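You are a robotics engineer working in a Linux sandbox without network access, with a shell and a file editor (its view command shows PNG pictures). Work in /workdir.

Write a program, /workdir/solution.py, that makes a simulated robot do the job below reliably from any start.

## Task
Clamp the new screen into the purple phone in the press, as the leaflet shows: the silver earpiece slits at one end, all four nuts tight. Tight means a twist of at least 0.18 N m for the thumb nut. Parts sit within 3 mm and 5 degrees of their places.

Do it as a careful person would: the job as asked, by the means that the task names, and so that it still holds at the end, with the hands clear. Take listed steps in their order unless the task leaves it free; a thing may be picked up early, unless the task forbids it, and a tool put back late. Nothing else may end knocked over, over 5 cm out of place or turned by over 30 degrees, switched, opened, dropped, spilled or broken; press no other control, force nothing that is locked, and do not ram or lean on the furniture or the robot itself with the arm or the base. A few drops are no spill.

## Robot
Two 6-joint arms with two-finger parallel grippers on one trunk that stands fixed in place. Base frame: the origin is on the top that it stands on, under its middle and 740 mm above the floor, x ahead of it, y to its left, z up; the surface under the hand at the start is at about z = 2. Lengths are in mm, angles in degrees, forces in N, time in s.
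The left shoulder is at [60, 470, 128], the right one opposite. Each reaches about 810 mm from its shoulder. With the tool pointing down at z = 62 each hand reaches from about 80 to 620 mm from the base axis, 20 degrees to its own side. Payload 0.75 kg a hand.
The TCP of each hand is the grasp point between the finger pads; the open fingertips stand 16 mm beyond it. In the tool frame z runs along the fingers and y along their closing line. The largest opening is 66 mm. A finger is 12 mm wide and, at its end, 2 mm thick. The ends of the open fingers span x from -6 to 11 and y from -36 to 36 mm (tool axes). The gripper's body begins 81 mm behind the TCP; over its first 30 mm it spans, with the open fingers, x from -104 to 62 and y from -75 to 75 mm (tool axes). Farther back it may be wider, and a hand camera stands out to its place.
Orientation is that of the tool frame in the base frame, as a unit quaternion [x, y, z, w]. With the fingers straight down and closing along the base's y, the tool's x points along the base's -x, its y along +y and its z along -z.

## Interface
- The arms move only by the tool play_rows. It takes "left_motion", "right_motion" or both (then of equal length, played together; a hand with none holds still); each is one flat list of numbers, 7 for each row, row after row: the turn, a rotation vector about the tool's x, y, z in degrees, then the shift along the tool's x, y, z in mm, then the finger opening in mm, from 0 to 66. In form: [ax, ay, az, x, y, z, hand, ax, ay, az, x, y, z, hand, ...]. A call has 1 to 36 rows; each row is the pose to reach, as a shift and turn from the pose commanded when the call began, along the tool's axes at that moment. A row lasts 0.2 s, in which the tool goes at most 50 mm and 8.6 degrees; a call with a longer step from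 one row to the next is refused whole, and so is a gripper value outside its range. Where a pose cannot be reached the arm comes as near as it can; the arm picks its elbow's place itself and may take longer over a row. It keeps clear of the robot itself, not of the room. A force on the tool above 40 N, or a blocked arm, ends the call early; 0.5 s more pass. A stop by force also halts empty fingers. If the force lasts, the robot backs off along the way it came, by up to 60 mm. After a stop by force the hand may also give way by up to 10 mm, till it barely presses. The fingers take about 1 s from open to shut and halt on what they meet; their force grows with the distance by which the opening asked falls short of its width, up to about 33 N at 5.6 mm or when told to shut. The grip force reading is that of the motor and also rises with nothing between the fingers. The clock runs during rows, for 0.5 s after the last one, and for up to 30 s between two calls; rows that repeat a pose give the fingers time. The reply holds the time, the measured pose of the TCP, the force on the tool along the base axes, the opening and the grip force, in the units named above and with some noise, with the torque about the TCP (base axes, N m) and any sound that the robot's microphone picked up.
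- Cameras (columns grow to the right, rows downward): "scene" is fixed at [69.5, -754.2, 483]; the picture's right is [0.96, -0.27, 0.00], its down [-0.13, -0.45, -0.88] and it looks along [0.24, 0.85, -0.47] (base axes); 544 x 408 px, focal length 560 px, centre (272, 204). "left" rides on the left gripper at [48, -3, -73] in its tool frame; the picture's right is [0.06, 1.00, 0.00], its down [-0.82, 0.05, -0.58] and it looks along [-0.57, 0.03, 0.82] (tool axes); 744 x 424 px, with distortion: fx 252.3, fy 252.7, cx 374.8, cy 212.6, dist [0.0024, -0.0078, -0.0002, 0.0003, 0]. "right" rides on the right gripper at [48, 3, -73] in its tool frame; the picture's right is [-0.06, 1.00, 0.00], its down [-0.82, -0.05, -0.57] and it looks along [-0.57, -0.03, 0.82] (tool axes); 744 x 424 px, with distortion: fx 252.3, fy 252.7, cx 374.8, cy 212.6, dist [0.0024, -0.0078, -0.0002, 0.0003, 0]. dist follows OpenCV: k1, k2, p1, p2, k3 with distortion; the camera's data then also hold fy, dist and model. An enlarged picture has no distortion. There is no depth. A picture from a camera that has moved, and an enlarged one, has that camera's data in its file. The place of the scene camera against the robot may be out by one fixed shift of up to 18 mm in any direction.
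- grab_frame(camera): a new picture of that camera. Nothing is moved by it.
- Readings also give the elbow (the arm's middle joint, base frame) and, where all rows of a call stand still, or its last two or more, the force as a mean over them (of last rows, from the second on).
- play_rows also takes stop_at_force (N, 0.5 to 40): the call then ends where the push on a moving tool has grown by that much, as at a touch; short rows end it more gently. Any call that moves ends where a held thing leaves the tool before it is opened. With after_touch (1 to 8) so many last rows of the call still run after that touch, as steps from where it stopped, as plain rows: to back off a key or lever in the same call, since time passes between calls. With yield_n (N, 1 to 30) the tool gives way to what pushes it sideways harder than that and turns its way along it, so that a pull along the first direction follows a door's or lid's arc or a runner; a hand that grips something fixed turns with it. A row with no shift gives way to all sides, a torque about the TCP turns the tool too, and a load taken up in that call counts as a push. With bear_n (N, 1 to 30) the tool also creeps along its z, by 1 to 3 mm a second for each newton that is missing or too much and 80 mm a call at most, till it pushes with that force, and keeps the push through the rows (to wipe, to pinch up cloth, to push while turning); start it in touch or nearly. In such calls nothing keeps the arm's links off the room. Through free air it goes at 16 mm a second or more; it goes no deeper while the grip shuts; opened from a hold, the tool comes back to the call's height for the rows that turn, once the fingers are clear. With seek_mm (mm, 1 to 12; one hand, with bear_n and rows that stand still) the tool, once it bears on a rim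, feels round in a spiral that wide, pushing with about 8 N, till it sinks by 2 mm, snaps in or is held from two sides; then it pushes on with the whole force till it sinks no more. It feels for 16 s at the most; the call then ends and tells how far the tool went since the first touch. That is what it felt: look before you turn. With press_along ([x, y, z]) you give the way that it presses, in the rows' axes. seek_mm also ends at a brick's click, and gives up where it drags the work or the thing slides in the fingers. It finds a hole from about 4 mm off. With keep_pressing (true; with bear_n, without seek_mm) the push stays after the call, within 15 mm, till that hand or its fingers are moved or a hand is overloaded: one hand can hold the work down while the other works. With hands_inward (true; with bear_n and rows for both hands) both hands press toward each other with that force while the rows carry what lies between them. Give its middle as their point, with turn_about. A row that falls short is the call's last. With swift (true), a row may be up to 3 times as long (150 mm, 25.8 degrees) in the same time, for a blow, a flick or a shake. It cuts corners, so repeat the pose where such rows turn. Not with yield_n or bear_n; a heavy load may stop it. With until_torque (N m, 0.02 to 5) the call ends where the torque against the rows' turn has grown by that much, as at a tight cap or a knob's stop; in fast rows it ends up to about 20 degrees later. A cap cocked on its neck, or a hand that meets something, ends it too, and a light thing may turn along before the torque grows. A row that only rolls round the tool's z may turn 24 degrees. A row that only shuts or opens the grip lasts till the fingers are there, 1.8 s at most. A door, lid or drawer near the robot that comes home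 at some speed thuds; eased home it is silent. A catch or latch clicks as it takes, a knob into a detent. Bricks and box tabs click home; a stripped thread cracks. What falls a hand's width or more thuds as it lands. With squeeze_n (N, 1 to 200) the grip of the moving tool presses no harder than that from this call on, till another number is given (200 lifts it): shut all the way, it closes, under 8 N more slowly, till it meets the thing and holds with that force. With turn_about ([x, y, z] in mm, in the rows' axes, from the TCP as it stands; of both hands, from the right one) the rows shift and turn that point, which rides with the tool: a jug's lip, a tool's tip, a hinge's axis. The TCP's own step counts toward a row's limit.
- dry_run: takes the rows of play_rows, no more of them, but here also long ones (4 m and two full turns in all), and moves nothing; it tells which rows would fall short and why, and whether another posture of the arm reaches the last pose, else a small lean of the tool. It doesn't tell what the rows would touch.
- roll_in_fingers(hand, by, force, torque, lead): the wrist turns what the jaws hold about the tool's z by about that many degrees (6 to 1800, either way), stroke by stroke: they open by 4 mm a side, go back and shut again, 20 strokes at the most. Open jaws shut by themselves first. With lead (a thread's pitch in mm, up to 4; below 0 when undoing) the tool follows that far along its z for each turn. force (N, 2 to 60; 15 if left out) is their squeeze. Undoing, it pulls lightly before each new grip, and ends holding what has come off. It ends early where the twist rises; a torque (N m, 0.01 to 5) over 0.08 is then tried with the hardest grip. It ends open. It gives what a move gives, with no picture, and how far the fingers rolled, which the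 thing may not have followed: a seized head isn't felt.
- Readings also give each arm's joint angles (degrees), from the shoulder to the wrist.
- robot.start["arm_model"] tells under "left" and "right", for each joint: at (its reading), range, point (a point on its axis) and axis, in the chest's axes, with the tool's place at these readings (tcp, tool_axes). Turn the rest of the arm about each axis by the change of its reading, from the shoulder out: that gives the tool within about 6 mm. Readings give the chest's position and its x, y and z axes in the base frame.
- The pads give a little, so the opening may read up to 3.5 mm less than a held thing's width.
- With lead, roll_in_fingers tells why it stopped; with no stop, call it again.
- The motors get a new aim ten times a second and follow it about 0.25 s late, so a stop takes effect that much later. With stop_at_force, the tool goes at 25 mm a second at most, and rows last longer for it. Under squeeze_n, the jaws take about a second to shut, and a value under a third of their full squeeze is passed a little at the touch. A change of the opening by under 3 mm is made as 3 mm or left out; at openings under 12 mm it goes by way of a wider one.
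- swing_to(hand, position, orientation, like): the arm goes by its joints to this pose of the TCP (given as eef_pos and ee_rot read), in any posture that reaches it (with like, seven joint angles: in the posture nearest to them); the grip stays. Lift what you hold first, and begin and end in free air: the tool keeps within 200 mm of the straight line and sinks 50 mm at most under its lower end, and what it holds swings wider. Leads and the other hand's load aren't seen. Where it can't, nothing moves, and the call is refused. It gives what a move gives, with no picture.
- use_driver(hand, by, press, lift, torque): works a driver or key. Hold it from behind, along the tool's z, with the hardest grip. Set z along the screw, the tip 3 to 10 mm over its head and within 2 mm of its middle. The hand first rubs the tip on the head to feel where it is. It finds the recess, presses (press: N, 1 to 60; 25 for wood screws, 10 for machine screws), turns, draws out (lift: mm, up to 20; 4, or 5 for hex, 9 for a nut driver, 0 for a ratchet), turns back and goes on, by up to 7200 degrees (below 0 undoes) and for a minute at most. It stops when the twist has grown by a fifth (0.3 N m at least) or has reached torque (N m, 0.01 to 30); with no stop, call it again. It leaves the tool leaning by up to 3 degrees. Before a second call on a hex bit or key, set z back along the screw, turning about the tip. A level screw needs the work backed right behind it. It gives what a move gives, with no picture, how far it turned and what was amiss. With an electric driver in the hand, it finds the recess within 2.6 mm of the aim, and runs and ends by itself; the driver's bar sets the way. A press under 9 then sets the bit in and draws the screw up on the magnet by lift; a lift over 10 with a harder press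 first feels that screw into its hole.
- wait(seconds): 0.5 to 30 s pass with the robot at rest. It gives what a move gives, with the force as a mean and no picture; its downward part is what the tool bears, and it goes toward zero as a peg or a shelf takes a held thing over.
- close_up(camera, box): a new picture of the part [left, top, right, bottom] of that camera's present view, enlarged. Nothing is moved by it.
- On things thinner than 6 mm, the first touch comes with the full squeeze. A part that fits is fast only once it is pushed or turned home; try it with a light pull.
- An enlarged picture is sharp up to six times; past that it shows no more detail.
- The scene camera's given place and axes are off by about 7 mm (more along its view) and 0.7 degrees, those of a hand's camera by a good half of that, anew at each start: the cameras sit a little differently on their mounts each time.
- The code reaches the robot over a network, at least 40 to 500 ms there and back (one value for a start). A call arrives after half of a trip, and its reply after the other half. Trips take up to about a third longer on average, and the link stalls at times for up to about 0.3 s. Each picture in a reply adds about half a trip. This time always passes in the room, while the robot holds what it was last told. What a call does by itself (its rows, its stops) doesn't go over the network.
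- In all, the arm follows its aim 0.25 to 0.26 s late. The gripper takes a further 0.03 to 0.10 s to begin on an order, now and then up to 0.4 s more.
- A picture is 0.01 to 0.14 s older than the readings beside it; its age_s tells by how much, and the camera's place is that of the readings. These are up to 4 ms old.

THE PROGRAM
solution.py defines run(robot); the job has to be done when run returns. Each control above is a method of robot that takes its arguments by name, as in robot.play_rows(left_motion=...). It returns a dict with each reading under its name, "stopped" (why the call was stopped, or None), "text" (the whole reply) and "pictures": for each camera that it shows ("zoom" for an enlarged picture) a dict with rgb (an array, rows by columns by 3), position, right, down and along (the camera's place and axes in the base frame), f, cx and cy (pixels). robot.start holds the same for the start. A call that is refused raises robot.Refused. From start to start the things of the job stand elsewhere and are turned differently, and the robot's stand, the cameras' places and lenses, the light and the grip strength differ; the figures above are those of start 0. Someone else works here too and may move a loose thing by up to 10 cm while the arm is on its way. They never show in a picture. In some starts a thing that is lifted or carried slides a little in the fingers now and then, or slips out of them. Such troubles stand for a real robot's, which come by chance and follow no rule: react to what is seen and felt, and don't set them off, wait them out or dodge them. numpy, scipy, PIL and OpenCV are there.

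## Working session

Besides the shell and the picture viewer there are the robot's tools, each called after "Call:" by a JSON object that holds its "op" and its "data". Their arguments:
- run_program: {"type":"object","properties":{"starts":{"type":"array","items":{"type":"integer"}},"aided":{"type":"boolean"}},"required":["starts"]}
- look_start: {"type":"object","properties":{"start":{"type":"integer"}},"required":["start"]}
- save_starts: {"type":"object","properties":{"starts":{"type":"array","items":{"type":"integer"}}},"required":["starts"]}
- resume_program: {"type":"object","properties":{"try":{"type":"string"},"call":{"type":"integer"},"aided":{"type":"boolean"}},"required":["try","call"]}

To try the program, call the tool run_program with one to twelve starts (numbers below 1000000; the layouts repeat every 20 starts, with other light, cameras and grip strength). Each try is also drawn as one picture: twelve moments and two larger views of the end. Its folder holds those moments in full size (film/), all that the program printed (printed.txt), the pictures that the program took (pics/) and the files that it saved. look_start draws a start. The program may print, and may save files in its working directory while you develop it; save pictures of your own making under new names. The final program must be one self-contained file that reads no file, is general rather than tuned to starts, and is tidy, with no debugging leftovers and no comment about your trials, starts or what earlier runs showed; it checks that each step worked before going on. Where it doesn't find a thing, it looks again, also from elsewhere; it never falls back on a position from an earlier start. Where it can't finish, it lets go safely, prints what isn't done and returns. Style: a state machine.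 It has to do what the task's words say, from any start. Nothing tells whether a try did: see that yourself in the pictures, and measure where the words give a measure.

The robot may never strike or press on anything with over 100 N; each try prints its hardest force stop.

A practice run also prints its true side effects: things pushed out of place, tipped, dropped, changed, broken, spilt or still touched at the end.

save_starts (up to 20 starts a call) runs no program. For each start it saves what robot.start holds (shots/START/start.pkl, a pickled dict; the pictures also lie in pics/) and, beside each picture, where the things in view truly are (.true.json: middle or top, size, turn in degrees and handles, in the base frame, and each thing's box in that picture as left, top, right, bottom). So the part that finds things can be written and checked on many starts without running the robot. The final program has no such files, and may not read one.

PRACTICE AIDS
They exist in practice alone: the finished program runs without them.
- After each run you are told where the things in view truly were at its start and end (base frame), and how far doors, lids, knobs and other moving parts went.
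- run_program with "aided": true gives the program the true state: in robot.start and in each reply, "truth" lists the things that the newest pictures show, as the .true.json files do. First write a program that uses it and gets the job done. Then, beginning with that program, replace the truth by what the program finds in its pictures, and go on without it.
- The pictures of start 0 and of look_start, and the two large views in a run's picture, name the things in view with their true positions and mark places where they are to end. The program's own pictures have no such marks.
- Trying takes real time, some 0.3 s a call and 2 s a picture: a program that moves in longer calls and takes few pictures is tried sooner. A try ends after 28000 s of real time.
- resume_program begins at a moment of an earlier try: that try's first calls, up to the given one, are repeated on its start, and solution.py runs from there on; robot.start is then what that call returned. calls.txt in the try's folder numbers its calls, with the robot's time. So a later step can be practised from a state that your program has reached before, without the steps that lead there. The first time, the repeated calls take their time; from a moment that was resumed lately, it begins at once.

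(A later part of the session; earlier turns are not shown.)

```bash
cd /workdir && wc -l src/*.py && ls runs | tail -15 && cat exp/drops.py
```

```text
   99 src/a_geom.py
   89 src/b_shapes.py
  194 src/c_vision.py
  308 src/d_arm.py
  255 src/e_parts.py
  237 src/f_bench.py
  153 src/g_plan.py
  479 src/h_job.py
 1814 total
032_start49
033_start48
034_start25
035_start46
035_start50
035_start51
035_start52
035_start53
035_start54
035_start55
035_start56
035_start57
035_start58
035_start59
035_start60
DROP = dict(zip(LEAFLET_ORDER, (0.12, 0.6, 0.7, 0.7, 0.3, 0.4, 0.1, 0.3)))
class Inj: rng = None; left = None; had = {}
_play = Arm.play
def _inj_play(arm, aims, **options):
    job = Dev.job
    if Inj.rng is None: Inj.rng = np.random.default_rng(int(abs(Dev.robot.start['left_force'][1]) * 1000 + abs(Dev.robot.start['right_eef_pos'][0]) * 10 + Dev.robot.start['pictures']['left']['rgb'].sum()))
    if not job.holding: Inj.left = None
    elif arm.opening == 0 and len(aims) > 2:
        kind = job.carry.part.kind
        if Inj.left is None:
            p = DROP[kind] * (0.35 if Inj.had.get(id(job.carry.part), 0) or Inj.had.get(kind) and len(kind.places) == 1 else 1)
            Inj.left = int(Inj.rng.integers(5, 34)) if Inj.rng.random() < p else 1e9
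        if Inj.left < len(aims):
            n = Inj.left; Inj.left = 1e9; Inj.had[kind] = 1
            steps = [arm.aim] + list(aims[:n + 2])
            if arm.aim is not None and all(np.abs(gap_between(tool_at(a), tool_at(b))[:3]).max() < 5.5 and np.linalg.norm(gap_between(tool_at(a), tool_at(b))[3:]) < 46 for a, b in zip(steps, steps[1:])) and len(steps) < 36:
                shifts = [inverse(tool_at(arm.aim)) @ tool_at(a) for a in steps[1:]]
                rows = np.concatenate([np.r_[vector_of(s[:3, :3]), s[:3, 3], 0 if i < n else min(66, kind.width + 10)] for i, s in enumerate(shifts)])
                try: arm.read(arm.robot.play_rows(**{arm.name + '_motion': rows.tolist()}))
                except arm.robot.Refused: return _play(arm, aims, **options)
            else:
                if n: _play(arm, aims[:n])
                arm.set_fingers(kind.width + 10)
            arm.aim = None
            raise Setback(f'INJECTED drop of {kind.name} at {(inverse(job.bench.press) @ arm.hand)[:3, 3].round()}')
        Inj.left -= len(aims)
    return _play(arm, aims, **options)
Arm.play = _inj_play
STOP_AT = lambda job, name: name == 'run_down' or Dev.calls > 900
```

```bash
cd /workdir && cat src/h_job.py
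```

```text
# ---------------------------------------------------------------------------------------------
# The job
# ---------------------------------------------------------------------------------------------

MOST_SETBACKS, MOST_SEARCHES, MOST_TRIES, MOST_STROKES, MOST_ROUNDS = 40, 3, 3, 12, 12

# Views of the press for an arm's calibration: bearing from the shoulder's side, distance, height.
PRESS_VIEWS = ((0, 150, 260), (0, 215, 140), (55, 150, 150), (125, 70, 150), (0, 60, 125), (-55, 140, 150), (-125, 70, 190))
SURVEY_SPOTS = ((-20, 240), (150, 240), (160, 60), (160, -90), (150, -230), (-20, -230), (-90, 0))

# Limits to a part's misplacement: what is aimed at, and what the task allows.
WELL_PLACED, PLACED = (2.2, 2.2, 3.0, 3.0), (3.0, 3.0, 5.0, 5.0)

CROSSWISE, NUT_GAP, WOUND_BACK, WOUND_UP = (0, 2, 1, 3), 38.0, -150.0, 165.0
# Twists in N m: where running down ends, what counts as tight with a margin, and what is aimed at.
SNUG_TWIST, TIGHT_TWIST, FULL_TWIST = 0.12, 0.22, 0.25


class Job:
    """The state machine. Each state is a method that returns the next one, or None at the end."""

    def __init__(self, robot):
        self.robot = robot
        self.arms = [Arm(robot, 'left'), Arm(robot, 'right')]
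        self.bench = Bench(self.arms, flat(250, 60, PRESS_TOP))
        self.calibrated, self.setbacks, self.searches = False, 0, 0
        self.carry, self.holding, self.target, self.source = None, False, None, None
        self.strokes, self.run_down_nuts, self.idle_twists = 0, set(), []
        self.rounds, self.tight_rounds = 0, np.zeros(len(BOLTS), int)

    def run(self, state=None):
        state = state or self.prepare
        while state:
            try:
                state = state()
            except (Setback, self.robot.Refused) as trouble:
                print(f'Setback in {state.__name__}: {trouble}')
                self.setbacks += 1
                state = self.recover if self.setbacks < MOST_SETBACKS + 5 else None
        self.report()

    @property
    def at_hand(self):
        """The arm at work, the part that it deals with and that part's kind."""
        return self.carry.arm, self.carry.part, self.carry.part.kind

    # Getting to know the bench

    def prepare(self):
        for arm in self.arms:
            arm.errors = np.zeros(len(ERROR_SPREAD))
            arm.follow(np.linspace(arm.q, arm.joints_for(self.bench.resting_pose(arm)), 12)[1:])
        for arm in self.arms:
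            for opening in (40, 60, 24, 50):
                arm.set_fingers(opening)
                if arm.find_fingers():
                    break
            else:
                raise Setback(f'the {arm.name} camera does not show the fingers')
        return self.measure_arms

    def measure_arms(self):
        """Looks at the press from all round with each arm, and learns the arms' errors from that."""
        bench, sightings = self.bench, []
        for arm in self.arms:
            bench.take_over(arm)
            arm.opening, overviews, found = WIDEST, [], 0
            for bearing, distance, height in PRESS_VIEWS:
                self.view_press(arm, bearing, distance, height if found else 260)
                sighting = self.sight_press(arm, *((30, 4, 12) if found else (60 if sightings else 160, 12, 24)))
                if sighting:
                    sightings.append(sighting)
                    found += 1
                    bench.set_station(calibrate(self.arms, sightings, bench.press))
                if height > 180:
                    overviews.append(arm.shoot())
            if found < 5:
                raise Setback(f'the {arm.name} camera has not seen the press often enough')
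            bench.balance(arm, overviews)
        self.calibrated = True
        return self.survey

    def view_press(self, arm, bearing, distance, height):
        """Goes to a view of the press, less far round it where the arm is too short or has no room."""
        centre = self.bench.origin
        lean = np.clip(np.degrees(np.arctan2(distance + 40, height + 70)) - 20, -15, 25)
        for share in (1, 0.85, 0.7, 0.55):
            toward = np.degrees(np.arctan2(*(centre - arm.shoulder)[1::-1])) + share * bearing * arm.side
            hand = hand_down(centre + rz(toward) @ (-distance, 0, height), toward, lean)
            if arm.reaches(hand) and clearance(hand, WIDEST, self.bench.obstacles()) > 10:
                break
        self.bench.travel(arm, self.bench.nearest_allowed(arm, hand))

    def sight_press(self, arm, radius, turn, rise):
        """A sighting of the press for the calibration, or None."""
        corners = list(itertools.product((-70 - radius, 70 + radius), (-100 - radius, 100 + radius), (0,)))
        shot = arm.shoot(apply(self.bench.press, corners))
        fit = search_press(shot, self.bench.press, radius, turn, rise,
                           lambda fit: fit.quality > 0.75 and fit.count > 70 and fit.share('line') > 0.5)
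        if fit is None:
            return None
        doubt = np.linalg.inv(fit.information + 1e-6 * np.eye(6)) + np.diag([0.04] * 3 + [0.2] * 3) ** 2
        return arm, arm.q, inverse(shot.camera) @ fit.frame, np.linalg.cholesky(np.linalg.inv(doubt)).T

    def survey(self):
        """Looks over the bench until all parts are known, each time from other sides."""
        for spot in SURVEY_SPOTS:
            if self.bench.missing(*LEAFLET_ORDER):
                self.bench.look_over(self.bench.origin + (*spot, 0), (0, 70, -70)[self.searches % 3])
        self.bench.disturbed = True
        self.searches += 1
        return self.choose

    def seek(self):
        """Forgets the part at hand, whose pose is no longer known, and looks for it round where it was."""
        bench, (_, part, kind) = self.bench, self.at_hand
        print(f'Looking for the {kind.name} again.')
        spot = apply(part.frame_in(bench.press), kind.shape.middle)
        spot[2] = min(spot[2], 40)
        bench.parts.remove(part)
        self.carry, self.setbacks = None, self.setbacks + 1
        for turn in (0, 90):
            if bench.missing(kind):
                bench.look_over(spot, turn)
            if bench.missing(kind):
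                bench.identify(bench.nearer_arm(spot), (kind,), spot, 10 + 0.6 * kind.shape.radius)
        return self.choose

    # One trip of a part

    def choose(self):
        """Picks the next thing to do, in the leaflet's order."""
        kind = next((kind for kind in LEAFLET_ORDER if self.bench.open_places(kind)), None)
        self.carry = None
        if self.setbacks >= MOST_SETBACKS:
            return self.finish
        if kind is None:
            return self.run_down
        if self.bench.missing(kind) and self.searches < MOST_SEARCHES:
            return self.survey
        self.carry = next_carry(self.bench, kind)
        return self.approach if self.carry else self.finish

    def approach(self):
        arm, part, kind = self.at_hand
        planned, over_top = part.frame, kind.height - kind.tips + 5 * part.fallen
        self.bench.take_over(arm)
        arm.opening = min(kind.width + FINGER_ROOM, WIDEST)
        self.bench.travel(arm, self.bench.nearest_allowed(arm, raised(self.taking_pose(), over_top + 35)))
        if not self.see_part(14, 12):
            return self.seek
        if not part.inspected and self.bench.place_near(part) is not None:
            return self.inspect
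        if (kind.misplacement(part.frame, planned) > (8, 9, 9, 8)).any():
            self.setbacks += 1
            return self.choose
        if self.carry.shift is not None:
            return self.drag
        arm.move(raised(self.taking_pose(), over_top + 9))
        if not self.see_part(4, 3):
            return self.seek
        arm.hover(raised(self.taking_pose(), over_top + 2), 1.0, tries=4)
        return self.grasp

    def see_part(self, radius, turn):
        """Finds the part anew within radius and turn of where it lay. Returns whether it is there."""
        arm, part, kind = self.at_hand
        shot = arm.shoot(kind.box(part.frame, radius + 4))
        shot.solids = PRESS.solids_at(self.bench.press) + self.bench.solids(without=part)
        fit = locate(shot, kind, part.frame, radius, turn)
        if fit.quality > 0.5:
            part.frame = fit.frame
        return fit.quality > 0.5

    def taking_pose(self):
        """The hand's pose for the grip; in the press, its tips stay over what the part sinks into."""
        _, part, kind = self.at_hand
        hand = part.stance @ self.carry.grip
        if kind.floor and self.bench.place_near(part) is not None:
            return raised(hand, max(PRESS_TOP + kind.places[0][2, 3] + kind.floor + 0.6 - hand[2, 3], 0))
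        return hand

    def drag(self):
        """Slides the part with the shut fingertips pressed on its top."""
        arm, part, kind = self.at_hand
        touch = part.stance @ self.carry.grip
        self.bench.take_over(arm)
        self.bench.travel(arm, raised(touch, 12))
        arm.set_fingers(0)
        arm.hover(raised(touch, 4), 1.5, tries=2)
        arm.rub(touch, self.carry.shift)
        arm.move(raised(arm.hand, 15), pace=5)
        arm.set_fingers(kind.width + 8)
        part.frame, part.inspected = flat(*self.carry.shift) @ part.frame, False
        self.setbacks += 1
        return self.inspect

    def grasp(self):
        arm, part, kind = self.at_hand
        over = arm.lower(self.taking_pose(), np.clip(0.3 * (kind.height - kind.tips), 0.65, 1.5))
        if over > 2.5:
            raise Setback(f'the fingers did not get down beside the {kind.name}')
        part.inspected = False
        arm.set_fingers(0, squeeze_n=kind.squeeze)
        if not kind.fills(arm.width):
            raise Setback(f'the fingers did not close on the {kind.name}')
        self.holding, self.source = True, part.stance
        planned = part.stance @ self.carry.grip
        self.carry.grip = inverse(part.stance) @ raised(planned, arm.hand[2, 3] - planned[2, 3])
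        rise = 20 if self.bench.place_near(part) is None else kind.entry + 8
        arm.move(self.bench.nearest_allowed(arm, raised(arm.hand, rise)), pace=6)
        return self.bring

    def bring(self):
        arm, _, kind = self.at_hand
        self.target = self.bench.press @ self.carry.goal @ self.carry.grip
        over = raised(self.target, 14 + kind.entry * (self.carry.place is not None))
        if kind in (SPACER, NUT) and self.carry.place is not None:
            over = flat(*-16 * unit(over[:2, 0])) @ over
        self.bench.travel(arm, self.bench.nearest_allowed(arm, over), self.carry)
        return self.put_down if self.carry.place is None else self.align

    def put_down(self):
        """Sets the part on a spot outside the press."""
        self.carry.arm.hover(raised(self.target, 5), 2.0, tries=2)
        self.carry.arm.sink(raised(self.target, -1.5), pace=2)
        return self.release

    def align(self):
        """Brings the part right over its place, by what the camera shows of it and of the press."""
        arm, _, kind = self.at_hand
        on_bolt = kind in (SPACER, NUT)
        for first, within in ((True, 1.0), (False, 0.5)):
            held = self.see_grip(0 if first else 1.5)
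            if first or not on_bolt:
                press = self.see_press(arm.shoot(gap=kind.width), held)
            if first and on_bolt:
                press = self.see_bolt(held)
            self.target = press @ self.carry.goal @ self.carry.grip
            if np.linalg.norm(gap_between(self.target, arm.hand)[3:5]) > 30:
                raise Setback('the press has moved')
            arm.hover(raised(self.target, kind.entry + 2.5), within)
        return self.insert

    def see_grip(self, least):
        """Finds how the part lies in the fingers, where it may have slid or swung. Returns its pose.

        A change of less than `least` mm is put down to the picture.
        """
        arm, _, kind = self.at_hand
        known, fits = arm.hand @ inverse(self.carry.grip), []
        looks = kind.squashed(arm.width + 0.8) if kind is TOP_PAD else kind
        for radius, swings, slides in ((5, (0,), (0,)), (15, (0, 8, -8, 16, -16), (0, 4, 8))):
            if not any(fit.quality > 0.65 for fit in fits):
                shot = arm.shoot(kind.box(known, radius + 1), gap=kind.width)
                fits += [locate(shot, looks, arm.hand @ pose(ry(swing), slide * UP) @ inverse(self.carry.grip),
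                                radius, 0, (2, 2, 2, 2, 2, 2)) for swing in swings for slide in slides]
        best = max(fits, key=lambda fit: fit.quality)
        if best.quality < 0.5:
            raise Setback(f'the {kind.name} is not seen in the fingers')
        seen = best.frame @ flat(yaw=-yaw_of(inverse(known) @ best.frame) * (kind in (SPACER, NUT)))
        if np.abs(gap_between(seen, known) * (0.5, 0.5, 0.5, 1, 1, 1)).max() > least:
            self.carry.grip = inverse(seen) @ arm.hand
        return arm.hand @ inverse(self.carry.grip)

    def see_bolt(self, held):
        """The press's pose, shifted so that the bolt for the part at hand stands where a close look shows it."""
        arm, _, kind = self.at_hand
        bolt = self.bench.press @ flat(*BOLTS[self.carry.place])
        shot = arm.shoot(apply(bolt, BOLT.points), gap=kind.width)
        shot.solids = kind.shape.solids_at(held, 0.5)
        fit = Fit([shot], BOLT, match(shot, BOLT, [bolt], 6, 0.25)[0][1], (0.01, 0.01, 0.01, 2, 2, 0.05), reaches=(4, 2))
        return flat(*(fit.frame - bolt)[:2, 3] * (fit.quality > 0.55 and fit.count > 20)) @ self.bench.press

    def see_press(self, shot, frame):
        """The press's pose as a shot shows it, behind the part at hand in the given pose."""
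        bench, (_, part, kind) = self.bench, self.at_hand
        shot.solids = bench.solids(without=part, margin=1) + kind.shape.solids_at(frame, 1.5)
        fit = locate_press(shot, bench.press)
        if fit.quality < 0.5:
            shot.solids = kind.shape.solids_at(frame, 1.5)
            fit = search_press(shot, bench.press, 110, 20, 0, lambda fit: fit.share('top') > 0.75
                               and fit.spread.max() < 0.8 and abs(fit.frame[2, 3] - PRESS_TOP) < 2.5)
        if fit is None:
            raise Setback('the press is not seen where it stood')
        bench.press = flat(*fit.frame[:2, 3], PRESS_TOP, yaw_of(fit.frame))
        return fit.frame

    def insert(self):
        """Lowers the part into what guides it and then home, with a wiggle where it catches."""
        arm, _, kind = self.at_hand
        home = max(kind.floor - self.carry.grip[2, 3], 0)
        for height in [kind.entry - 3.5] * (kind.entry > 5) + [home]:
            level = raised(self.target, height)
            arm.sink(raised(level, -1.5), pace=2)
            for sizes in ((1.5, 2), (2.5, 4), None):
                if arm.hand[2, 3] - level[2, 3] < (1.0 if height > home else min(0.55 * kind.entry, 2.5)):
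                    break
                if sizes is None or kind is SCREEN:
                    raise Setback(f'the {kind.name} does not go in')
                arm.wiggle(*sizes)
        side, _, _, turn = kind.misplacement(*(hand @ inverse(self.carry.grip) for hand in (arm.hand, self.target)))
        if kind is SCREEN and self.carry.tries < MOST_TRIES and side + 0.7 * turn > 0.7:
            self.carry.tries += 1
            arm.move(raised(arm.hand, 8), pace=4)
            return self.align
        return self.release

    def release(self):
        arm, part, kind = self.at_hand
        arm.set_fingers(kind.width + 8)
        rolled, self.holding, part.frame = part.fallen, False, arm.hand @ inverse(self.carry.grip)
        if rolled:
            arm.move(raised(arm.hand, 30), pace=6)
        return self.seek if rolled else self.inspect

    def inspect(self):
        """Looks at how the part lies. It counts as placed where it sits well; else it is taken again."""
        bench, (arm, part, kind) = self.bench, self.at_hand
        height = max(part.frame[2, 3] + kind.height + 15, 77)
        arm.move(bench.nearest_allowed(arm, raised(arm.hand, height - arm.hand[2, 3])), pace=8)
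        if kind in (BASE_PAD, PHONE, SCREEN, TOP_PAD):
            arm.move(bench.nearest_allowed(arm, arm.hand @ flat(x=15)))
        if not (self.see_part(6, 6) or self.see_part(16, 18)):
            return self.seek
        place = bench.place_near(part)
        if place is not None:
            seen = inverse(self.see_press(arm.shoot(), part.frame)) @ part.frame
            goal = bench.place_for(kind, place)
            misplacement = kind.misplacement(seen, goal)
            well, shift = self.see_seat(goal) if kind is SCREEN else ((misplacement < WELL_PLACED).all(), None)
            if well or part.tries >= (2 + 5 * (kind is SCREEN)) and (misplacement < PLACED).all():
                part.place, part.frame, self.searches = place, flat(*seen[:2, 3], goal[2, 3], yaw_of(seen)), 0
                return self.choose
            print(f'The {kind.name} does not sit well.')
            part.tries += 1
            nudge = Planner(bench, part).drag(shift) if kind is SCREEN and part.tries % 5 else Carry(np.inf)
            if np.isfinite(nudge.cost) and self.setbacks < MOST_SETBACKS:
                self.carry = nudge
                return self.drag
        part.inspected = True
        self.setbacks += self.carry.place is not None
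        return self.choose

    def see_seat(self, goal):
        phone = self.bench.press @ goal @ inverse(SCREEN.places[0]) @ PHONE.places[0]
        return screen_seat(self.carry.arm.shoot(PHONE.box(phone, 5)), phone)

    # The nuts

    def run_down(self):
        """Gives the next nut one stroke, until each is just on its spacer."""
        place = next((place for place in CROSSWISE if place not in self.run_down_nuts), None)
        if place is None:
            return self.tighten
        if self.strokes >= MOST_STROKES:
            return self.finish
        height = self.reach_nut(place)
        if height is None:
            return self.seek
        arm, wanted, turned, snug = self.carry.arm, 360 * (height - 0.1) / PITCH, 0, False
        if wanted > 45:
            start = self.grip_nut(NUT.squeeze)
            snug = arm.roll(min(wanted, WOUND_UP - start), dip=0.7, until_torque=SNUG_TWIST)
            turned = arm.q[5] - start
            self.idle_twists += [arm.twist] * (not snug)
            self.let_go_nut()
        self.strokes += 1
        if turned > wanted - 110 or snug and height - PITCH * turned / 360 < 2.5:
            self.run_down_nuts.add(place)
            self.strokes = 0
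        return self.run_down

    def tighten(self):
        """One crosswise round over the nuts. They are done when all are tight in two rounds running."""
        self.rounds += 1
        for place in CROSSWISE:
            if self.reach_nut(place) is None:
                return self.seek
            self.tight_rounds[place] = (self.tight_rounds[place] + 1) * (self.twist_nut() > TIGHT_TWIST)
        return self.finish if self.tight_rounds.min() >= 2 or self.rounds >= MOST_ROUNDS else self.tighten

    def twist_nut(self):
        """Turns the nut in small steps, a quarter turn at most. Returns the most twist that it stood."""
        arm, most = self.carry.arm, 0
        self.grip_nut(200)
        centre, friction = arm.hand[:2, 3], np.median(self.idle_twists or [arm.twist + SNUG_TWIST])
        for _ in range(9):
            arm.roll(10, pace=6)
            twist = arm.twist - friction
            most = max(most, twist)
            slipping = most > TIGHT_TWIST and twist < most - 0.06 or np.linalg.norm(arm.hand[:2, 3] - centre) > 3
            if most > FULL_TWIST or slipping:
                break
        self.let_go_nut()
        return most

    def reach_nut(self, place):
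        """Brings the open fingers round a nut. Returns how far it is over its seat, or None if it is gone."""
        bench, arm = self.bench, self.bench.nearer_arm(self.bench.press[:3, 3])
        nut = next(part for part in bench.parts if part.kind is NUT and part.place == place)
        self.carry, guess = Carry(0, arm, nut), nut.frame_in(bench.press)
        if np.linalg.norm(arm.hand[:3, 3] - guess[:3, 3]) > 14:
            bench.take_over(arm)
            arm.opening = NUT_GAP
            bench.travel(arm, raised(self.turning_pose(guess), 30))
        for radius in (4, 22):
            fit = locate(arm.shoot(NUT.box(guess, radius + 4)), NUT, guess, radius, 15, (2, 2, 3, 3, 3, 4))
            height = fit.frame[2, 3] - PRESS_TOP - NUT_SEAT
            if fit.quality > 0.55 and height > -5:
                bench.press = flat(*(fit.frame[:2, 3] - guess[:2, 3])) @ bench.press
                nut.frame = flat(*nut.frame[:2, 3], NUT_SEAT + height)
                arm.hover(self.turning_pose(fit.frame), 1.0, tries=3)
                return height
        self.run_down_nuts.discard(place)
        return None

    def turning_pose(self, nut):
        """The hand's pose round a nut: deep, square to its flats, and with the wrist wound back."""
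        hands = [hand_down(nut[:3, 3] - 6.5 * UP, yaw_of(nut) + yaw) for yaw in range(0, 360, NUT.period)]
        return min(hands, key=lambda hand: abs(self.carry.arm.joints_for(hand)[5] - WOUND_BACK))

    def grip_nut(self, squeeze):
        """Shuts the fingers on the nut. Returns the wrist's angle."""
        arm = self.carry.arm
        arm.set_fingers(0, squeeze_n=squeeze)
        if not NUT.fills(arm.width):
            raise Setback('the fingers have no hold on the thumb nut')
        return arm.q[5]

    def let_go_nut(self):
        """Opens the fingers and winds the wrist back."""
        arm = self.carry.arm
        arm.set_fingers(NUT_GAP)
        back = NUT.period * round((arm.q[5] - WOUND_BACK) / NUT.period)
        if back and arm.roll(-back):
            raise Setback('the open fingers met something while winding back')

    # Setbacks, and the end

    def recover(self):
        """Lifts the hand clear. A part that it still holds is brought anew, or at last put back."""
        if not self.calibrated:
            return self.prepare if self.setbacks < MOST_TRIES else self.finish
        if self.carry is None:
            return self.choose
        bench, carry, (arm, part, kind) = self.bench, self.carry, self.at_hand
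        bench.mishaps.append(arm.hand)
        if self.holding:
            arm.set_fingers(0)
        dropped = self.holding and arm.width < kind.width - 12
        if dropped:
            self.holding, part.frame = False, levelled(arm.hand @ inverse(carry.grip))
        if not self.holding:
            arm.set_fingers(kind.width + FINGER_ROOM)
        if arm.hand[2, 3] < TRAVEL_HEIGHT - 10:
            arm.move(bench.nearest_allowed(arm, raised(arm.hand, 20)), pace=6)
        if not self.holding:
            return self.seek if dropped else self.choose
        carry.tries += 1
        if carry.tries > MOST_TRIES or self.setbacks >= MOST_SETBACKS:
            carry.goal, carry.place = inverse(bench.press) @ self.source, None
        return self.bring

    def finish(self):
        self.carry = None
        for arm in self.arms:
            self.bench.park(arm)

    def report(self):
        undone = [f'{len(self.bench.open_places(kind))} x {kind.name} to place'
                  for kind in LEAFLET_ORDER if self.bench.open_places(kind)]
        slack = (self.tight_rounds == 0).sum()
        undone += [f'{slack} x {NUT.name} to tighten'] if slack else []
        print('Not done: ' + ', '.join(undone) + '.' if undone else 'Done: the screen is clamped and all four nuts are tight.')


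def run(robot):
    Job(robot).run()
```

```bash
cd /workdir && cat src/f_bench.py src/g_plan.py
```

```text
# ---------------------------------------------------------------------------------------------
# The bench: what stands where, and which poses of the hands are free
# ---------------------------------------------------------------------------------------------

# The work station, from the table top under the middle of the press.
MAT_LOW, MAT_HIGH, MAT_COLOUR = np.array([-89, -310]), np.array([221, 310]), np.array([160, 150, 127])
LEAFLET = np.array([(238, -212, 0), (238, 222, 0), (391, 222, 275), (391, -212, 275)], float)
BOTTLES = (((63, -392), 24, 100), ((7, -452), 20, 70), ((-27, -395), 20, 50))
SIDE_WALL, RISER_TOP = 590.0, 9.0

TRAVEL_HEIGHT = 115.0


def column(centre, radii, heights, lean=0.0):
    """Points on a round column, which may lean toward x by so many mm for each mm of its height."""
    rings = [np.c_[polygon(np.interp(z, heights, radii), 32, centre), np.full(32, z)] + (lean * z, 0, 0)
             for z in np.arange(heights[0], heights[-1] + 1, 10)]
    return np.concatenate(rings)


def hand_boxes(gap):
    """Boxes (low, high) round one half of a hand, in x, distance from the middle and height over the tips."""
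    levels = (0, 5, 10, 16, 24, 34, 46, 70, 97)
    boxes = [((min(-6, -1 - 0.364 * top), gap / 2 - 3, bottom),
              (max(11, 9.2 + 0.183 * top), gap / 2 + 2.5 + 0.474 * top * (1.35 if top > 50 else 1), top))
             for bottom, top in zip(levels, levels[1:])]
    boxes += [((20, 0, 65), (78, 35, 135)), ((-108, 0, 97), (62, 75, 140)), ((-60, 0, 140), (60, 60, 250))]
    return np.array(boxes, float).transpose(1, 0, 2)


def clearance(hand, gap, points):
    """How near the hand comes to the points that are higher than its fingertips."""
    points = points[(points[:, 2] > hand[2, 3] + 1) & (np.abs(points[:, :2] - hand[:2, 3]) < 190).all(1)]
    local = apply(inverse(hand), points) * (1, 1, -1)
    local[:, 1] = np.abs(local[:, 1])
    low, high = hand_boxes(gap)
    outside = np.maximum(low - local[:, None], local[:, None] - high).clip(0)
    return np.sqrt((outside ** 2).sum(2).min(initial=1e4))


class Bench:
    """The press, the parts found so far and the furniture round them."""

    def __init__(self, arms, press):
        self.arms, self.parts, self.risers, self.mishaps = arms, [], [], []
        self.disturbed = False
        self.set_station(press)

    def set_station(self, press):
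        self.press, self.origin = press, press[:3, 3] * (1, 1, 0)

    def nearer_arm(self, spot):
        return min(self.arms, key=lambda arm: np.linalg.norm(arm.shoulder[:2] - spot[:2]))

    def loose(self, kind):
        return [part for part in self.parts if part.kind is kind and part.place is None]

    def open_places(self, kind):
        taken = [part.place for part in self.parts if part.kind is kind]
        return [place for place in range(len(kind.places)) if place not in taken]

    def place_for(self, kind, place):
        """Where a part belongs in the press's frame; the screen follows the phone as that lies."""
        if kind is SCREEN:
            phone = next(part for part in self.parts if part.kind is PHONE)
            return phone.frame @ inverse(PHONE.places[0]) @ kind.places[place]
        return kind.places[place]

    def place_near(self, part):
        """The open place at which a loose part lies more or less, or None."""
        for place in self.open_places(part.kind):
            if part.kind.misplacement(part.frame, self.press @ self.place_for(part.kind, place))[0] < 10:
                return place
        return None

    def missing(self, *kinds):
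        return any(len(self.loose(kind)) < len(self.open_places(kind)) for kind in kinds)

    # Room for the hands

    def obstacles(self, without=None):
        across, up = np.meshgrid(np.linspace(0, 1, 44), np.linspace(0, 1, 30))
        leaflet = LEAFLET[0] + np.outer(across, LEAFLET[1] - LEAFLET[0]) + np.outer(up, LEAFLET[3] - LEAFLET[0])
        points = [leaflet + self.origin, apply(self.press, PRESS.points)]
        points += [column((0, 0), (48, 48), (0, 50)), column((28, 0), (38, 28, 28), (60, 120, 400), lean=-0.5)]
        points += [column(centre, (radius, radius), (0, top)) + self.origin for centre, radius, top in BOTTLES]
        points += [column(arm.shoulder[:2], (110, 110, 78, 78), (0, 15, 80, 200)) for arm in self.arms]
        points += [apply(part.frame_in(self.press), part.kind.shape.points) for part in self.parts if part is not without]
        return np.concatenate(points + self.risers)

    def allows(self, arm, hand):
        """Whether the arm reaches the pose with its elbow clear of the side wall."""
        q = arm.joints_for(hand)
        corner = arm.shoulder + rz(q[0]) @ ry(q[1]) @ (0, 0, UPPER_ARM[2])
        return arm.reaches(hand) and corner[1] + 55 < self.origin[1] + SIDE_WALL

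    def nearest_allowed(self, arm, hand):
        """The pose itself, or else the nearest one on the line to the shoulder that is allowed."""
        outward = unit((hand[:3, 3] - arm.shoulder) * (1, 1, 0))
        for shift in (0, -4, -8, -15, 15, -25, 30, -40, 60, -60, 90, -90, 120, -130):
            if self.allows(arm, flat(*(shift * outward)) @ hand):
                return flat(*(shift * outward)) @ hand
        raise Setback(f'the {arm.name} arm has no way over a place')

    def travel(self, arm, hand, carry=None):
        """Takes the hand up, over everything on the bench, and down to a pose."""
        obstacles = self.obstacles(without=carry and carry.part)
        for height in (TRAVEL_HEIGHT, 160, 220, 290):
            ends = [self.nearest_allowed(arm, raised(end, max(height - end[2, 3], 0))) for end in (arm.hand, hand)]
            first, last = (arm.joints_for(end) for end in ends)
            way = np.linspace(first, last, 3 + int(np.abs(last - first).max() / 6))
            if all(clearance(arm.hand_at(q), WIDEST, obstacles) > 10 for q in way[1:-1]):
                break
        if carry:
            way = self.low_way(carry, way, obstacles, (arm.hand[2, 3], hand[2, 3]))
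        first, last = arm.hand_at(way[0]), arm.hand_at(way[-1])
        arm.follow(arm.straight(arm.hand, first, 25) + list(way[1:]) + arm.straight(last, hand, 25))

    def low_way(self, carry, way, obstacles, end_heights):
        """A way in short steps on which a part is carried no higher than it has to be."""
        arm, stride = carry.arm, 20.0
        points = carry.part.kind.shape.points
        load = apply(inverse(carry.grip), np.r_[points, points * (1, 1, 0)])
        tallest = 2 + max(kind.height for kind in LEAFLET_ORDER if self.open_places(kind))
        length = np.linalg.norm(np.diff([arm.hand_at(q)[:3, 3] for q in way], axis=0), axis=1).sum()
        hands = [arm.hand_at(q) for q in np.linspace(way[0], way[-1], max(len(way), 2 + int(length / stride)))]
        heights = []
        for hand in hands:
            underside = apply(hand, load)
            near = cKDTree(underside[:, :2]).query(obstacles[:, :2], distance_upper_bound=30)[0] < 30
            drop = underside[:, 2].min() - obstacles[near, 2].max(initial=tallest) - 10
            while drop > 0 and not (self.allows(arm, raised(hand, -drop))
                                    and clearance(raised(hand, -drop), WIDEST, obstacles) > 10):
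                drop -= 10
            heights.append(hand[2, 3] - max(drop, 0))
        heights[0], heights[-1] = np.maximum((heights[0], heights[-1]), end_heights)
        steps = np.arange(len(hands))
        heights = (np.array(heights) - stride * np.abs(steps[:, None] - steps)).max(1)
        return [arm.joints_for(raised(hand, min(height - hand[2, 3], 0))) for hand, height in zip(hands, heights)]

    def resting_pose(self, arm):
        return hand_down(arm.shoulder + (300, 0, 110), 0)

    def park(self, arm):
        if np.linalg.norm(gap_between(arm.hand, self.resting_pose(arm))[3:]) > 50:
            self.travel(arm, self.resting_pose(arm))

    def take_over(self, arm):
        """Gets the other arm out of this one's way."""
        for other in self.arms:
            if other is not arm:
                self.park(other)

    # Looking

    def solids(self, without=None, margin=0.0):
        """The solids of the parts, which hide other things."""
        return [solid for part in self.parts if part is not without
                for solid in part.kind.shape.solids_at(part.frame_in(self.press), margin)]

    def balance(self, arm, shots):
        """Sets a camera's colours so that the mat looks as it should."""
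        spots = np.array([(x, y, 2) for x in range(MAT_LOW[0] + 9, MAT_HIGH[0], 12)
                          for y in range(MAT_LOW[1] + 9, MAT_HIGH[1], 12) if abs(x) > 80 or abs(y) > 115]) + self.origin
        colours = np.concatenate([shot.colours(shot.pixels(spots))[shot.shows(spots)] for shot in shots])
        arm.gain = arm.gain * MAT_COLOUR / np.median(colours, 0)

    def spots(self, shot, sign):
        """The middles of the patches in a shot that have a part's colour and size."""
        test, height, least, most = sign
        grain, half, middle = 1.5, 280, self.origin + (66, 0, height)
        view, known = shot.from_above(middle, half, grain)
        y, x = (np.indices(known.shape) - half) * grain + middle[1::-1, None, None]
        known &= np.hypot(x - shot.eye[0], y - shot.eye[1]) < 1.3 * shot.eye[2]
        known &= (np.abs(x - middle[0]) < 270) & (y > middle[1] - 385) & (np.hypot(x, y) > 70)
        for arm in self.arms:
            known &= np.hypot(x - arm.shoulder[0], y - arm.shoulder[1]) > 112
        known = known.astype(np.uint8)
        covers = [LEAFLET + self.origin] + [apply(self.press, PRESS.points[PRESS.group != 'bolt'])] * (test is dark)
        covers += [apply(part.frame_in(self.press), part.kind.shape.points)
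                   for part in self.parts if part.place is not None and part.kind.sign == sign]
        for cover in covers:
            cells = (shot.on_level(shot.pixels(cover), height)[:, :2] - middle[:2]) / grain + half
            cv2.fillConvexPoly(known, cv2.convexHull(cells.clip(-2e4, 2e4).astype(np.int32)), 0)
        brush = cv2.getStructuringElement(cv2.MORPH_ELLIPSE, (1 + 2 * int(0.2 * np.sqrt(least) / grain),) * 2)
        patches = cv2.morphologyEx(test(view) & known, cv2.MORPH_OPEN, brush)
        _, _, sizes, centres = cv2.connectedComponentsWithStats(patches)
        return [middle + (*(centre - half) * grain, 0) for size, centre in zip(sizes[1:, 4], centres[1:])
                if least < size * grain ** 2 < most]

    def look_over(self, spot, turn=0):
        """Adds the parts that the nearer arm sees from over a spot, looking outward but for the given turn."""
        arm = self.nearer_arm(spot)
        away = spot[:2] - arm.shoulder[:2]
        hand = hand_down((*spot[:2], 230), np.degrees(np.arctan2(away[1], away[0])) + turn) @ flat(x=40)
        self.take_over(arm)
        arm.opening = 14
        self.travel(arm, self.nearest_allowed(arm, hand))
        overview = arm.shoot()
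        for kinds in ((BASE_PAD,), (TOP_PAD,), (PHONE,), (SCREEN,), (PLATE,), (STOP, NUT), (SPACER,)):
            for patch in self.spots(overview, kinds[0].sign) if self.missing(*kinds) else ():
                known = [part for part in self.parts if part.kind in kinds or not self.disturbed]
                if not any(part.covers(patch, self.press, 4) for part in known):
                    self.identify(arm, kinds, patch, 8 + 0.3 * kinds[0].shape.radius)

    def identify(self, arm, kinds, spot, radius):
        """Looks closely round a spot, and adds the part that lies there if it is of one of the kinds.

        Once things have been disturbed, a part may also lie or lean on the press or on another part.
        """
        reach = kinds[0].shape.radius * (1 + 0.2 * self.disturbed) + radius
        shot = arm.shoot(spot + reach * np.array(list(itertools.product((-1, 1), (-1, 1), (0,)))))
        shot.solids = PRESS.solids_at(self.press)
        by_press = (np.abs(apply(inverse(self.press), spot)[:2]) < np.array([65, 100]) + reach).all()
        levels = range(3, 74 if by_press else 14, 10) if self.disturbed else (3,)
        found = []
        for kind, level in itertools.product(kinds, levels):
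            for rotation in (np.eye(3), *kind.falls * self.disturbed):
                below = shot.on_level(shot.pixels(spot), level + kind.height)[0] - kind.height * UP
                guess = kind.resting(rotation, below)
                fit = locate(shot, kind, guess, radius, 180)
                whole = shot.shows(apply(fit.frame, kind.shape.points)).mean() > 0.75
                known = any(part.kind is kind and part.covers(apply(fit.frame, kind.shape.middle), self.press, -3)
                            for part in self.parts)
                likely = abs(tilt_of(fit.frame) - tilt_of(guess)) < 25 and -9 < fit.frame[2, 3] - guess[2, 3] < 13
                if whole and not known and likely and fit.quality > 0.62:
                    found.append((fit.merit, kind, fit.frame))
        if found:
            self.add(*max(found, key=lambda entry: entry[0])[1:])

    def add(self, kind, frame):
        """Takes note of a part that is still wanted, and of the riser that it lies on."""
        if self.missing(kind) or not self.disturbed:
            self.parts.append(Part(kind, frame))
        if kind in (BASE_PAD, SCREEN) and 5 < frame[2, 3] < 14 and not self.disturbed:
            riser = [(x, y, 0) for x in range(-60, 61, 6) for y in range(-24, 25, 6)]
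            self.risers.append(apply(flat(*frame[:2, 3], RISER_TOP, yaw_of(frame)), riser))
# ---------------------------------------------------------------------------------------------
# Choosing the next move
# ---------------------------------------------------------------------------------------------

FINGER_ROOM, MOST_LEAN = 12.0, 38.0


class Carry:
    """One trip of a part: with which arm and grip, and to which place of the press or spot of the table.

    grip is the hand's pose in the part's frame; goal is the part's pose in the press's frame.
    With a shift, the part is not lifted but dragged that far.
    """

    def __init__(self, cost, arm=None, part=None, grip=None, goal=None, place=None, shift=None):
        self.cost, self.arm, self.part, self.grip, self.goal, self.place = cost, arm, part, grip, goal, place
        self.shift, self.tries = shift, 0


class Planner:
    """Finds the easiest trip for one part, by way of a free spot where one grip will not do."""

    def __init__(self, bench, part):
        self.bench, self.part, self.kind = bench, part, part.kind
        self.obstacles, self.strains = bench.obstacles(without=part), {}

    def strain(self, arm, hand, rise, gap=WIDEST):
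        """How awkward it is to take the pose from so much higher; infinite where it cannot be done."""
        key = (arm.name, rise, gap, *np.round(hand[:3], 2).flat)
        if key not in self.strains:
            self.strains[key] = np.inf
            if tilt_of(hand) > 179 - MOST_LEAN and self.bench.allows(arm, raised(hand, rise)) and self.bench.allows(arm, hand):
                room = clearance(hand, min(self.kind.width + FINGER_ROOM, gap), self.obstacles)
                q = arm.joints_for(raised(hand, rise))
                mishaps = sum(np.linalg.norm(gap_between(hand, other) * (2, 2, 1, 1, 1, 0.3)) < 20
                              for other in self.bench.mishaps)
                if room > 0.5 and q[2] > 26:
                    self.strains[key] = (1.5 * max(5 - room, 0) + 0.3 * max(55 - q[2], 0) + 0.3 * max(q[2] - 140, 0)
                                         + 0.4 * max(abs(q[5]) - 150, 0) + 0.005 * abs(q[5]) + 1.5 * mishaps)
        return self.strains[key]

    def carry(self, start, goals):
        """The easiest trip from a pose to one of the goals, each given as (place or None, pose in the press)."""
        best, press = Carry(np.inf), self.bench.press
        for arm, (grip, oddness) in itertools.product(self.bench.arms, self.kind.grips):
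            taking = oddness + self.strain(arm, start @ grip, 15)
            for (place, goal), turn in itertools.product(goals, range(0, 360, self.kind.period)):
                if taking >= best.cost:
                    break
                hand = press @ goal @ flat(yaw=turn) @ grip
                looking_away = (hand[:2, 0] @ (press[:2, 3] - hand[:2, 3])) / 50 * (place is not None)
                cost = taking + self.strain(arm, hand, self.kind.entry + 8) + 2 + looking_away
                if cost < best.cost:
                    best = Carry(cost, arm, self.part, grip, goal @ flat(yaw=turn), place)
        return best

    def free_spots(self):
        """Level spots with room round them, those nearest to both arms first."""
        size, origin = self.kind.shape.radius, self.bench.origin
        low = self.obstacles[self.obstacles[:, 2] < 80, :2]
        spots = []
        for spot in itertools.product(range(-180, 200, 20), range(-280, 281, 20)):
            inside = min(*(spot - MAT_LOW), *(MAT_HIGH - spot))
            on_press = (np.abs(spot) < (75, 110)).all()
            on_part = any(part.covers(origin + (*spot, 0), self.bench.press, 0) for part in self.bench.parts)
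            room = np.linalg.norm(low - origin[:2] - spot, axis=1).min()
            if abs(inside) > size + 3 and room > size + 14 and not on_press and not on_part and origin[0] + spot[0] > 70:
                spots.append(origin + (*spot, 2.0 * (inside > 0)))
        return sorted(spots, key=lambda spot: max(np.linalg.norm(spot - arm.shoulder) for arm in self.bench.arms))

    def places(self):
        return [(place, self.bench.place_for(self.kind, place)) for place in self.bench.open_places(self.kind)]

    def by_way_of_table(self):
        best, tried = Carry(np.inf), 0
        for spot, yaw in itertools.product(self.free_spots(), range(0, self.kind.period, 30)):
            frame = self.kind.turned(flat(*(spot - self.kind.shape.middle * (1, 1, 0))), yaw)
            first = self.carry(self.part.stance, [(None, inverse(self.bench.press) @ frame)])
            if first.cost < best.cost:
                first.cost += self.carry(frame, self.places()).cost
                best = min(best, first, key=lambda carry: carry.cost)
            tried += np.isfinite(best.cost)
            if tried > 60:
                break
        return best

    def drag(self, shift):
        """The easiest way to drag the part by a shift."""
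        start, best = self.part.stance, Carry(np.inf)
        for arm, touch in itertools.product(self.bench.arms, self.kind.touches):
            cost = sum(self.strain(arm, flat(*step) @ start @ touch, 15, 0) for step in (0 * shift, shift))
            best = min(best, Carry(cost, arm, self.part, touch, shift=shift), key=lambda carry: carry.cost)
        return best

    def by_dragging(self):
        """The easiest drag that gets the part away from what hinders the fingers."""
        start, best = self.part.stance, Carry(np.inf)
        heights = apply(inverse(start), self.obstacles)[:, 2]
        beside = self.obstacles[(heights > 2) & (heights < 40) & ~self.kind.spans(start, self.obstacles)]
        for bearing in range(0, 360, 30):
            for distance in (10, 20, 35, 50):
                shift = rz(bearing)[:2, 0] * distance
                if self.kind.spans(flat(*shift) @ start, beside).any():
                    break
                drag, moved = self.drag(shift), flat(*shift) @ start
                taking = min(oddness + self.strain(arm, moved @ grip, 15)
                             for arm in self.bench.arms for grip, oddness in self.kind.grips)
                drag.cost += distance / 10 + min(self.carry(moved, self.places()).cost, taking + 15)
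                best = min(best, drag, key=lambda carry: carry.cost)
        return best

    def rolling_place(self, arm):
        """The best (cost, free spot, yaw) at which an arm can lean its hand far to both sides."""
        def cost(spot, yaw):
            return (np.linalg.norm(spot - self.part.frame[:3, 3]) / 100
                    + sum(self.strain(arm, hand_down(spot + 5 * UP, yaw, lean), 30) for lean in (-MOST_LEAN, MOST_LEAN)))
        places = [(cost(spot, yaw), spot, yaw) for spot in self.free_spots()[::5] for yaw in range(0, 360, 45)]
        return min(places, key=lambda place: place[0], default=(np.inf, self.bench.origin, 0))

    def by_rolling(self):
        """The trip that turns a fallen part farthest back toward upright, by the lean of the hand."""
        kind, start, best = self.kind, self.part.frame, Carry(np.inf)
        centre = apply(start, kind.shape.middle - 5 * UP)
        bearing = np.degrees(np.arctan2(start[1, 2], start[0, 2]))
        leans = np.linspace(-MOST_LEAN, MOST_LEAN, 9)
        depth = min(centre[2] - apply(start, kind.shape.points)[:, 2].min() - 4.5, 4.5)
        for arm in self.bench.arms:
            awkwardness, spot, heading = self.rolling_place(arm)
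            for yaw, lean in itertools.product(range(0, 360, 30 if tilt_of(start) > 165 else 180), leans):
                hand = hand_down(centre, bearing + yaw, lean) @ flat(-TIP_ASIDE, 0, depth)
                grip = inverse(start) @ hand
                end = min((hand_down(spot, heading, other) @ inverse(grip) for other in leans), key=tilt_of)
                cost = awkwardness + self.strain(arm, hand, 30) + 0.2 * tilt_of(end) + 0.02 * lean
                if cost < best.cost:
                    best = Carry(cost, arm, self.part, grip, inverse(self.bench.press) @ kind.resting(end[:3, :3], spot))
        return best


def next_carry(bench, kind):
    """The easiest trip that brings some part of a kind nearer to its place, or None."""
    planners = [Planner(bench, part) for part in bench.loose(kind) if not part.fallen]
    rolls = [Planner(bench, part).by_rolling() for part in bench.loose(kind) if part.fallen]
    if not planners or any(np.isfinite(roll.cost) for roll in rolls):
        return min((roll for roll in rolls if np.isfinite(roll.cost)), key=lambda carry: carry.cost, default=None)
    trips = [[planner.carry(planner.part.stance, [place]) for place in planner.places()] for planner in planners]
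    pairs = linear_sum_assignment([[min(trip.cost, 100) for trip in row] for row in trips])
    best = min((trips[row][column] for row, column in zip(*pairs)), key=lambda carry: carry.cost)
    for (way_round, extra), planner in itertools.product(((Planner.by_way_of_table, 4), (Planner.by_dragging, 16)), planners):
        if best.cost > extra + 8:
            detour = way_round(planner)
            detour.cost += extra
            best = min(best, detour, key=lambda carry: carry.cost)
    return best if np.isfinite(best.cost) else None
```

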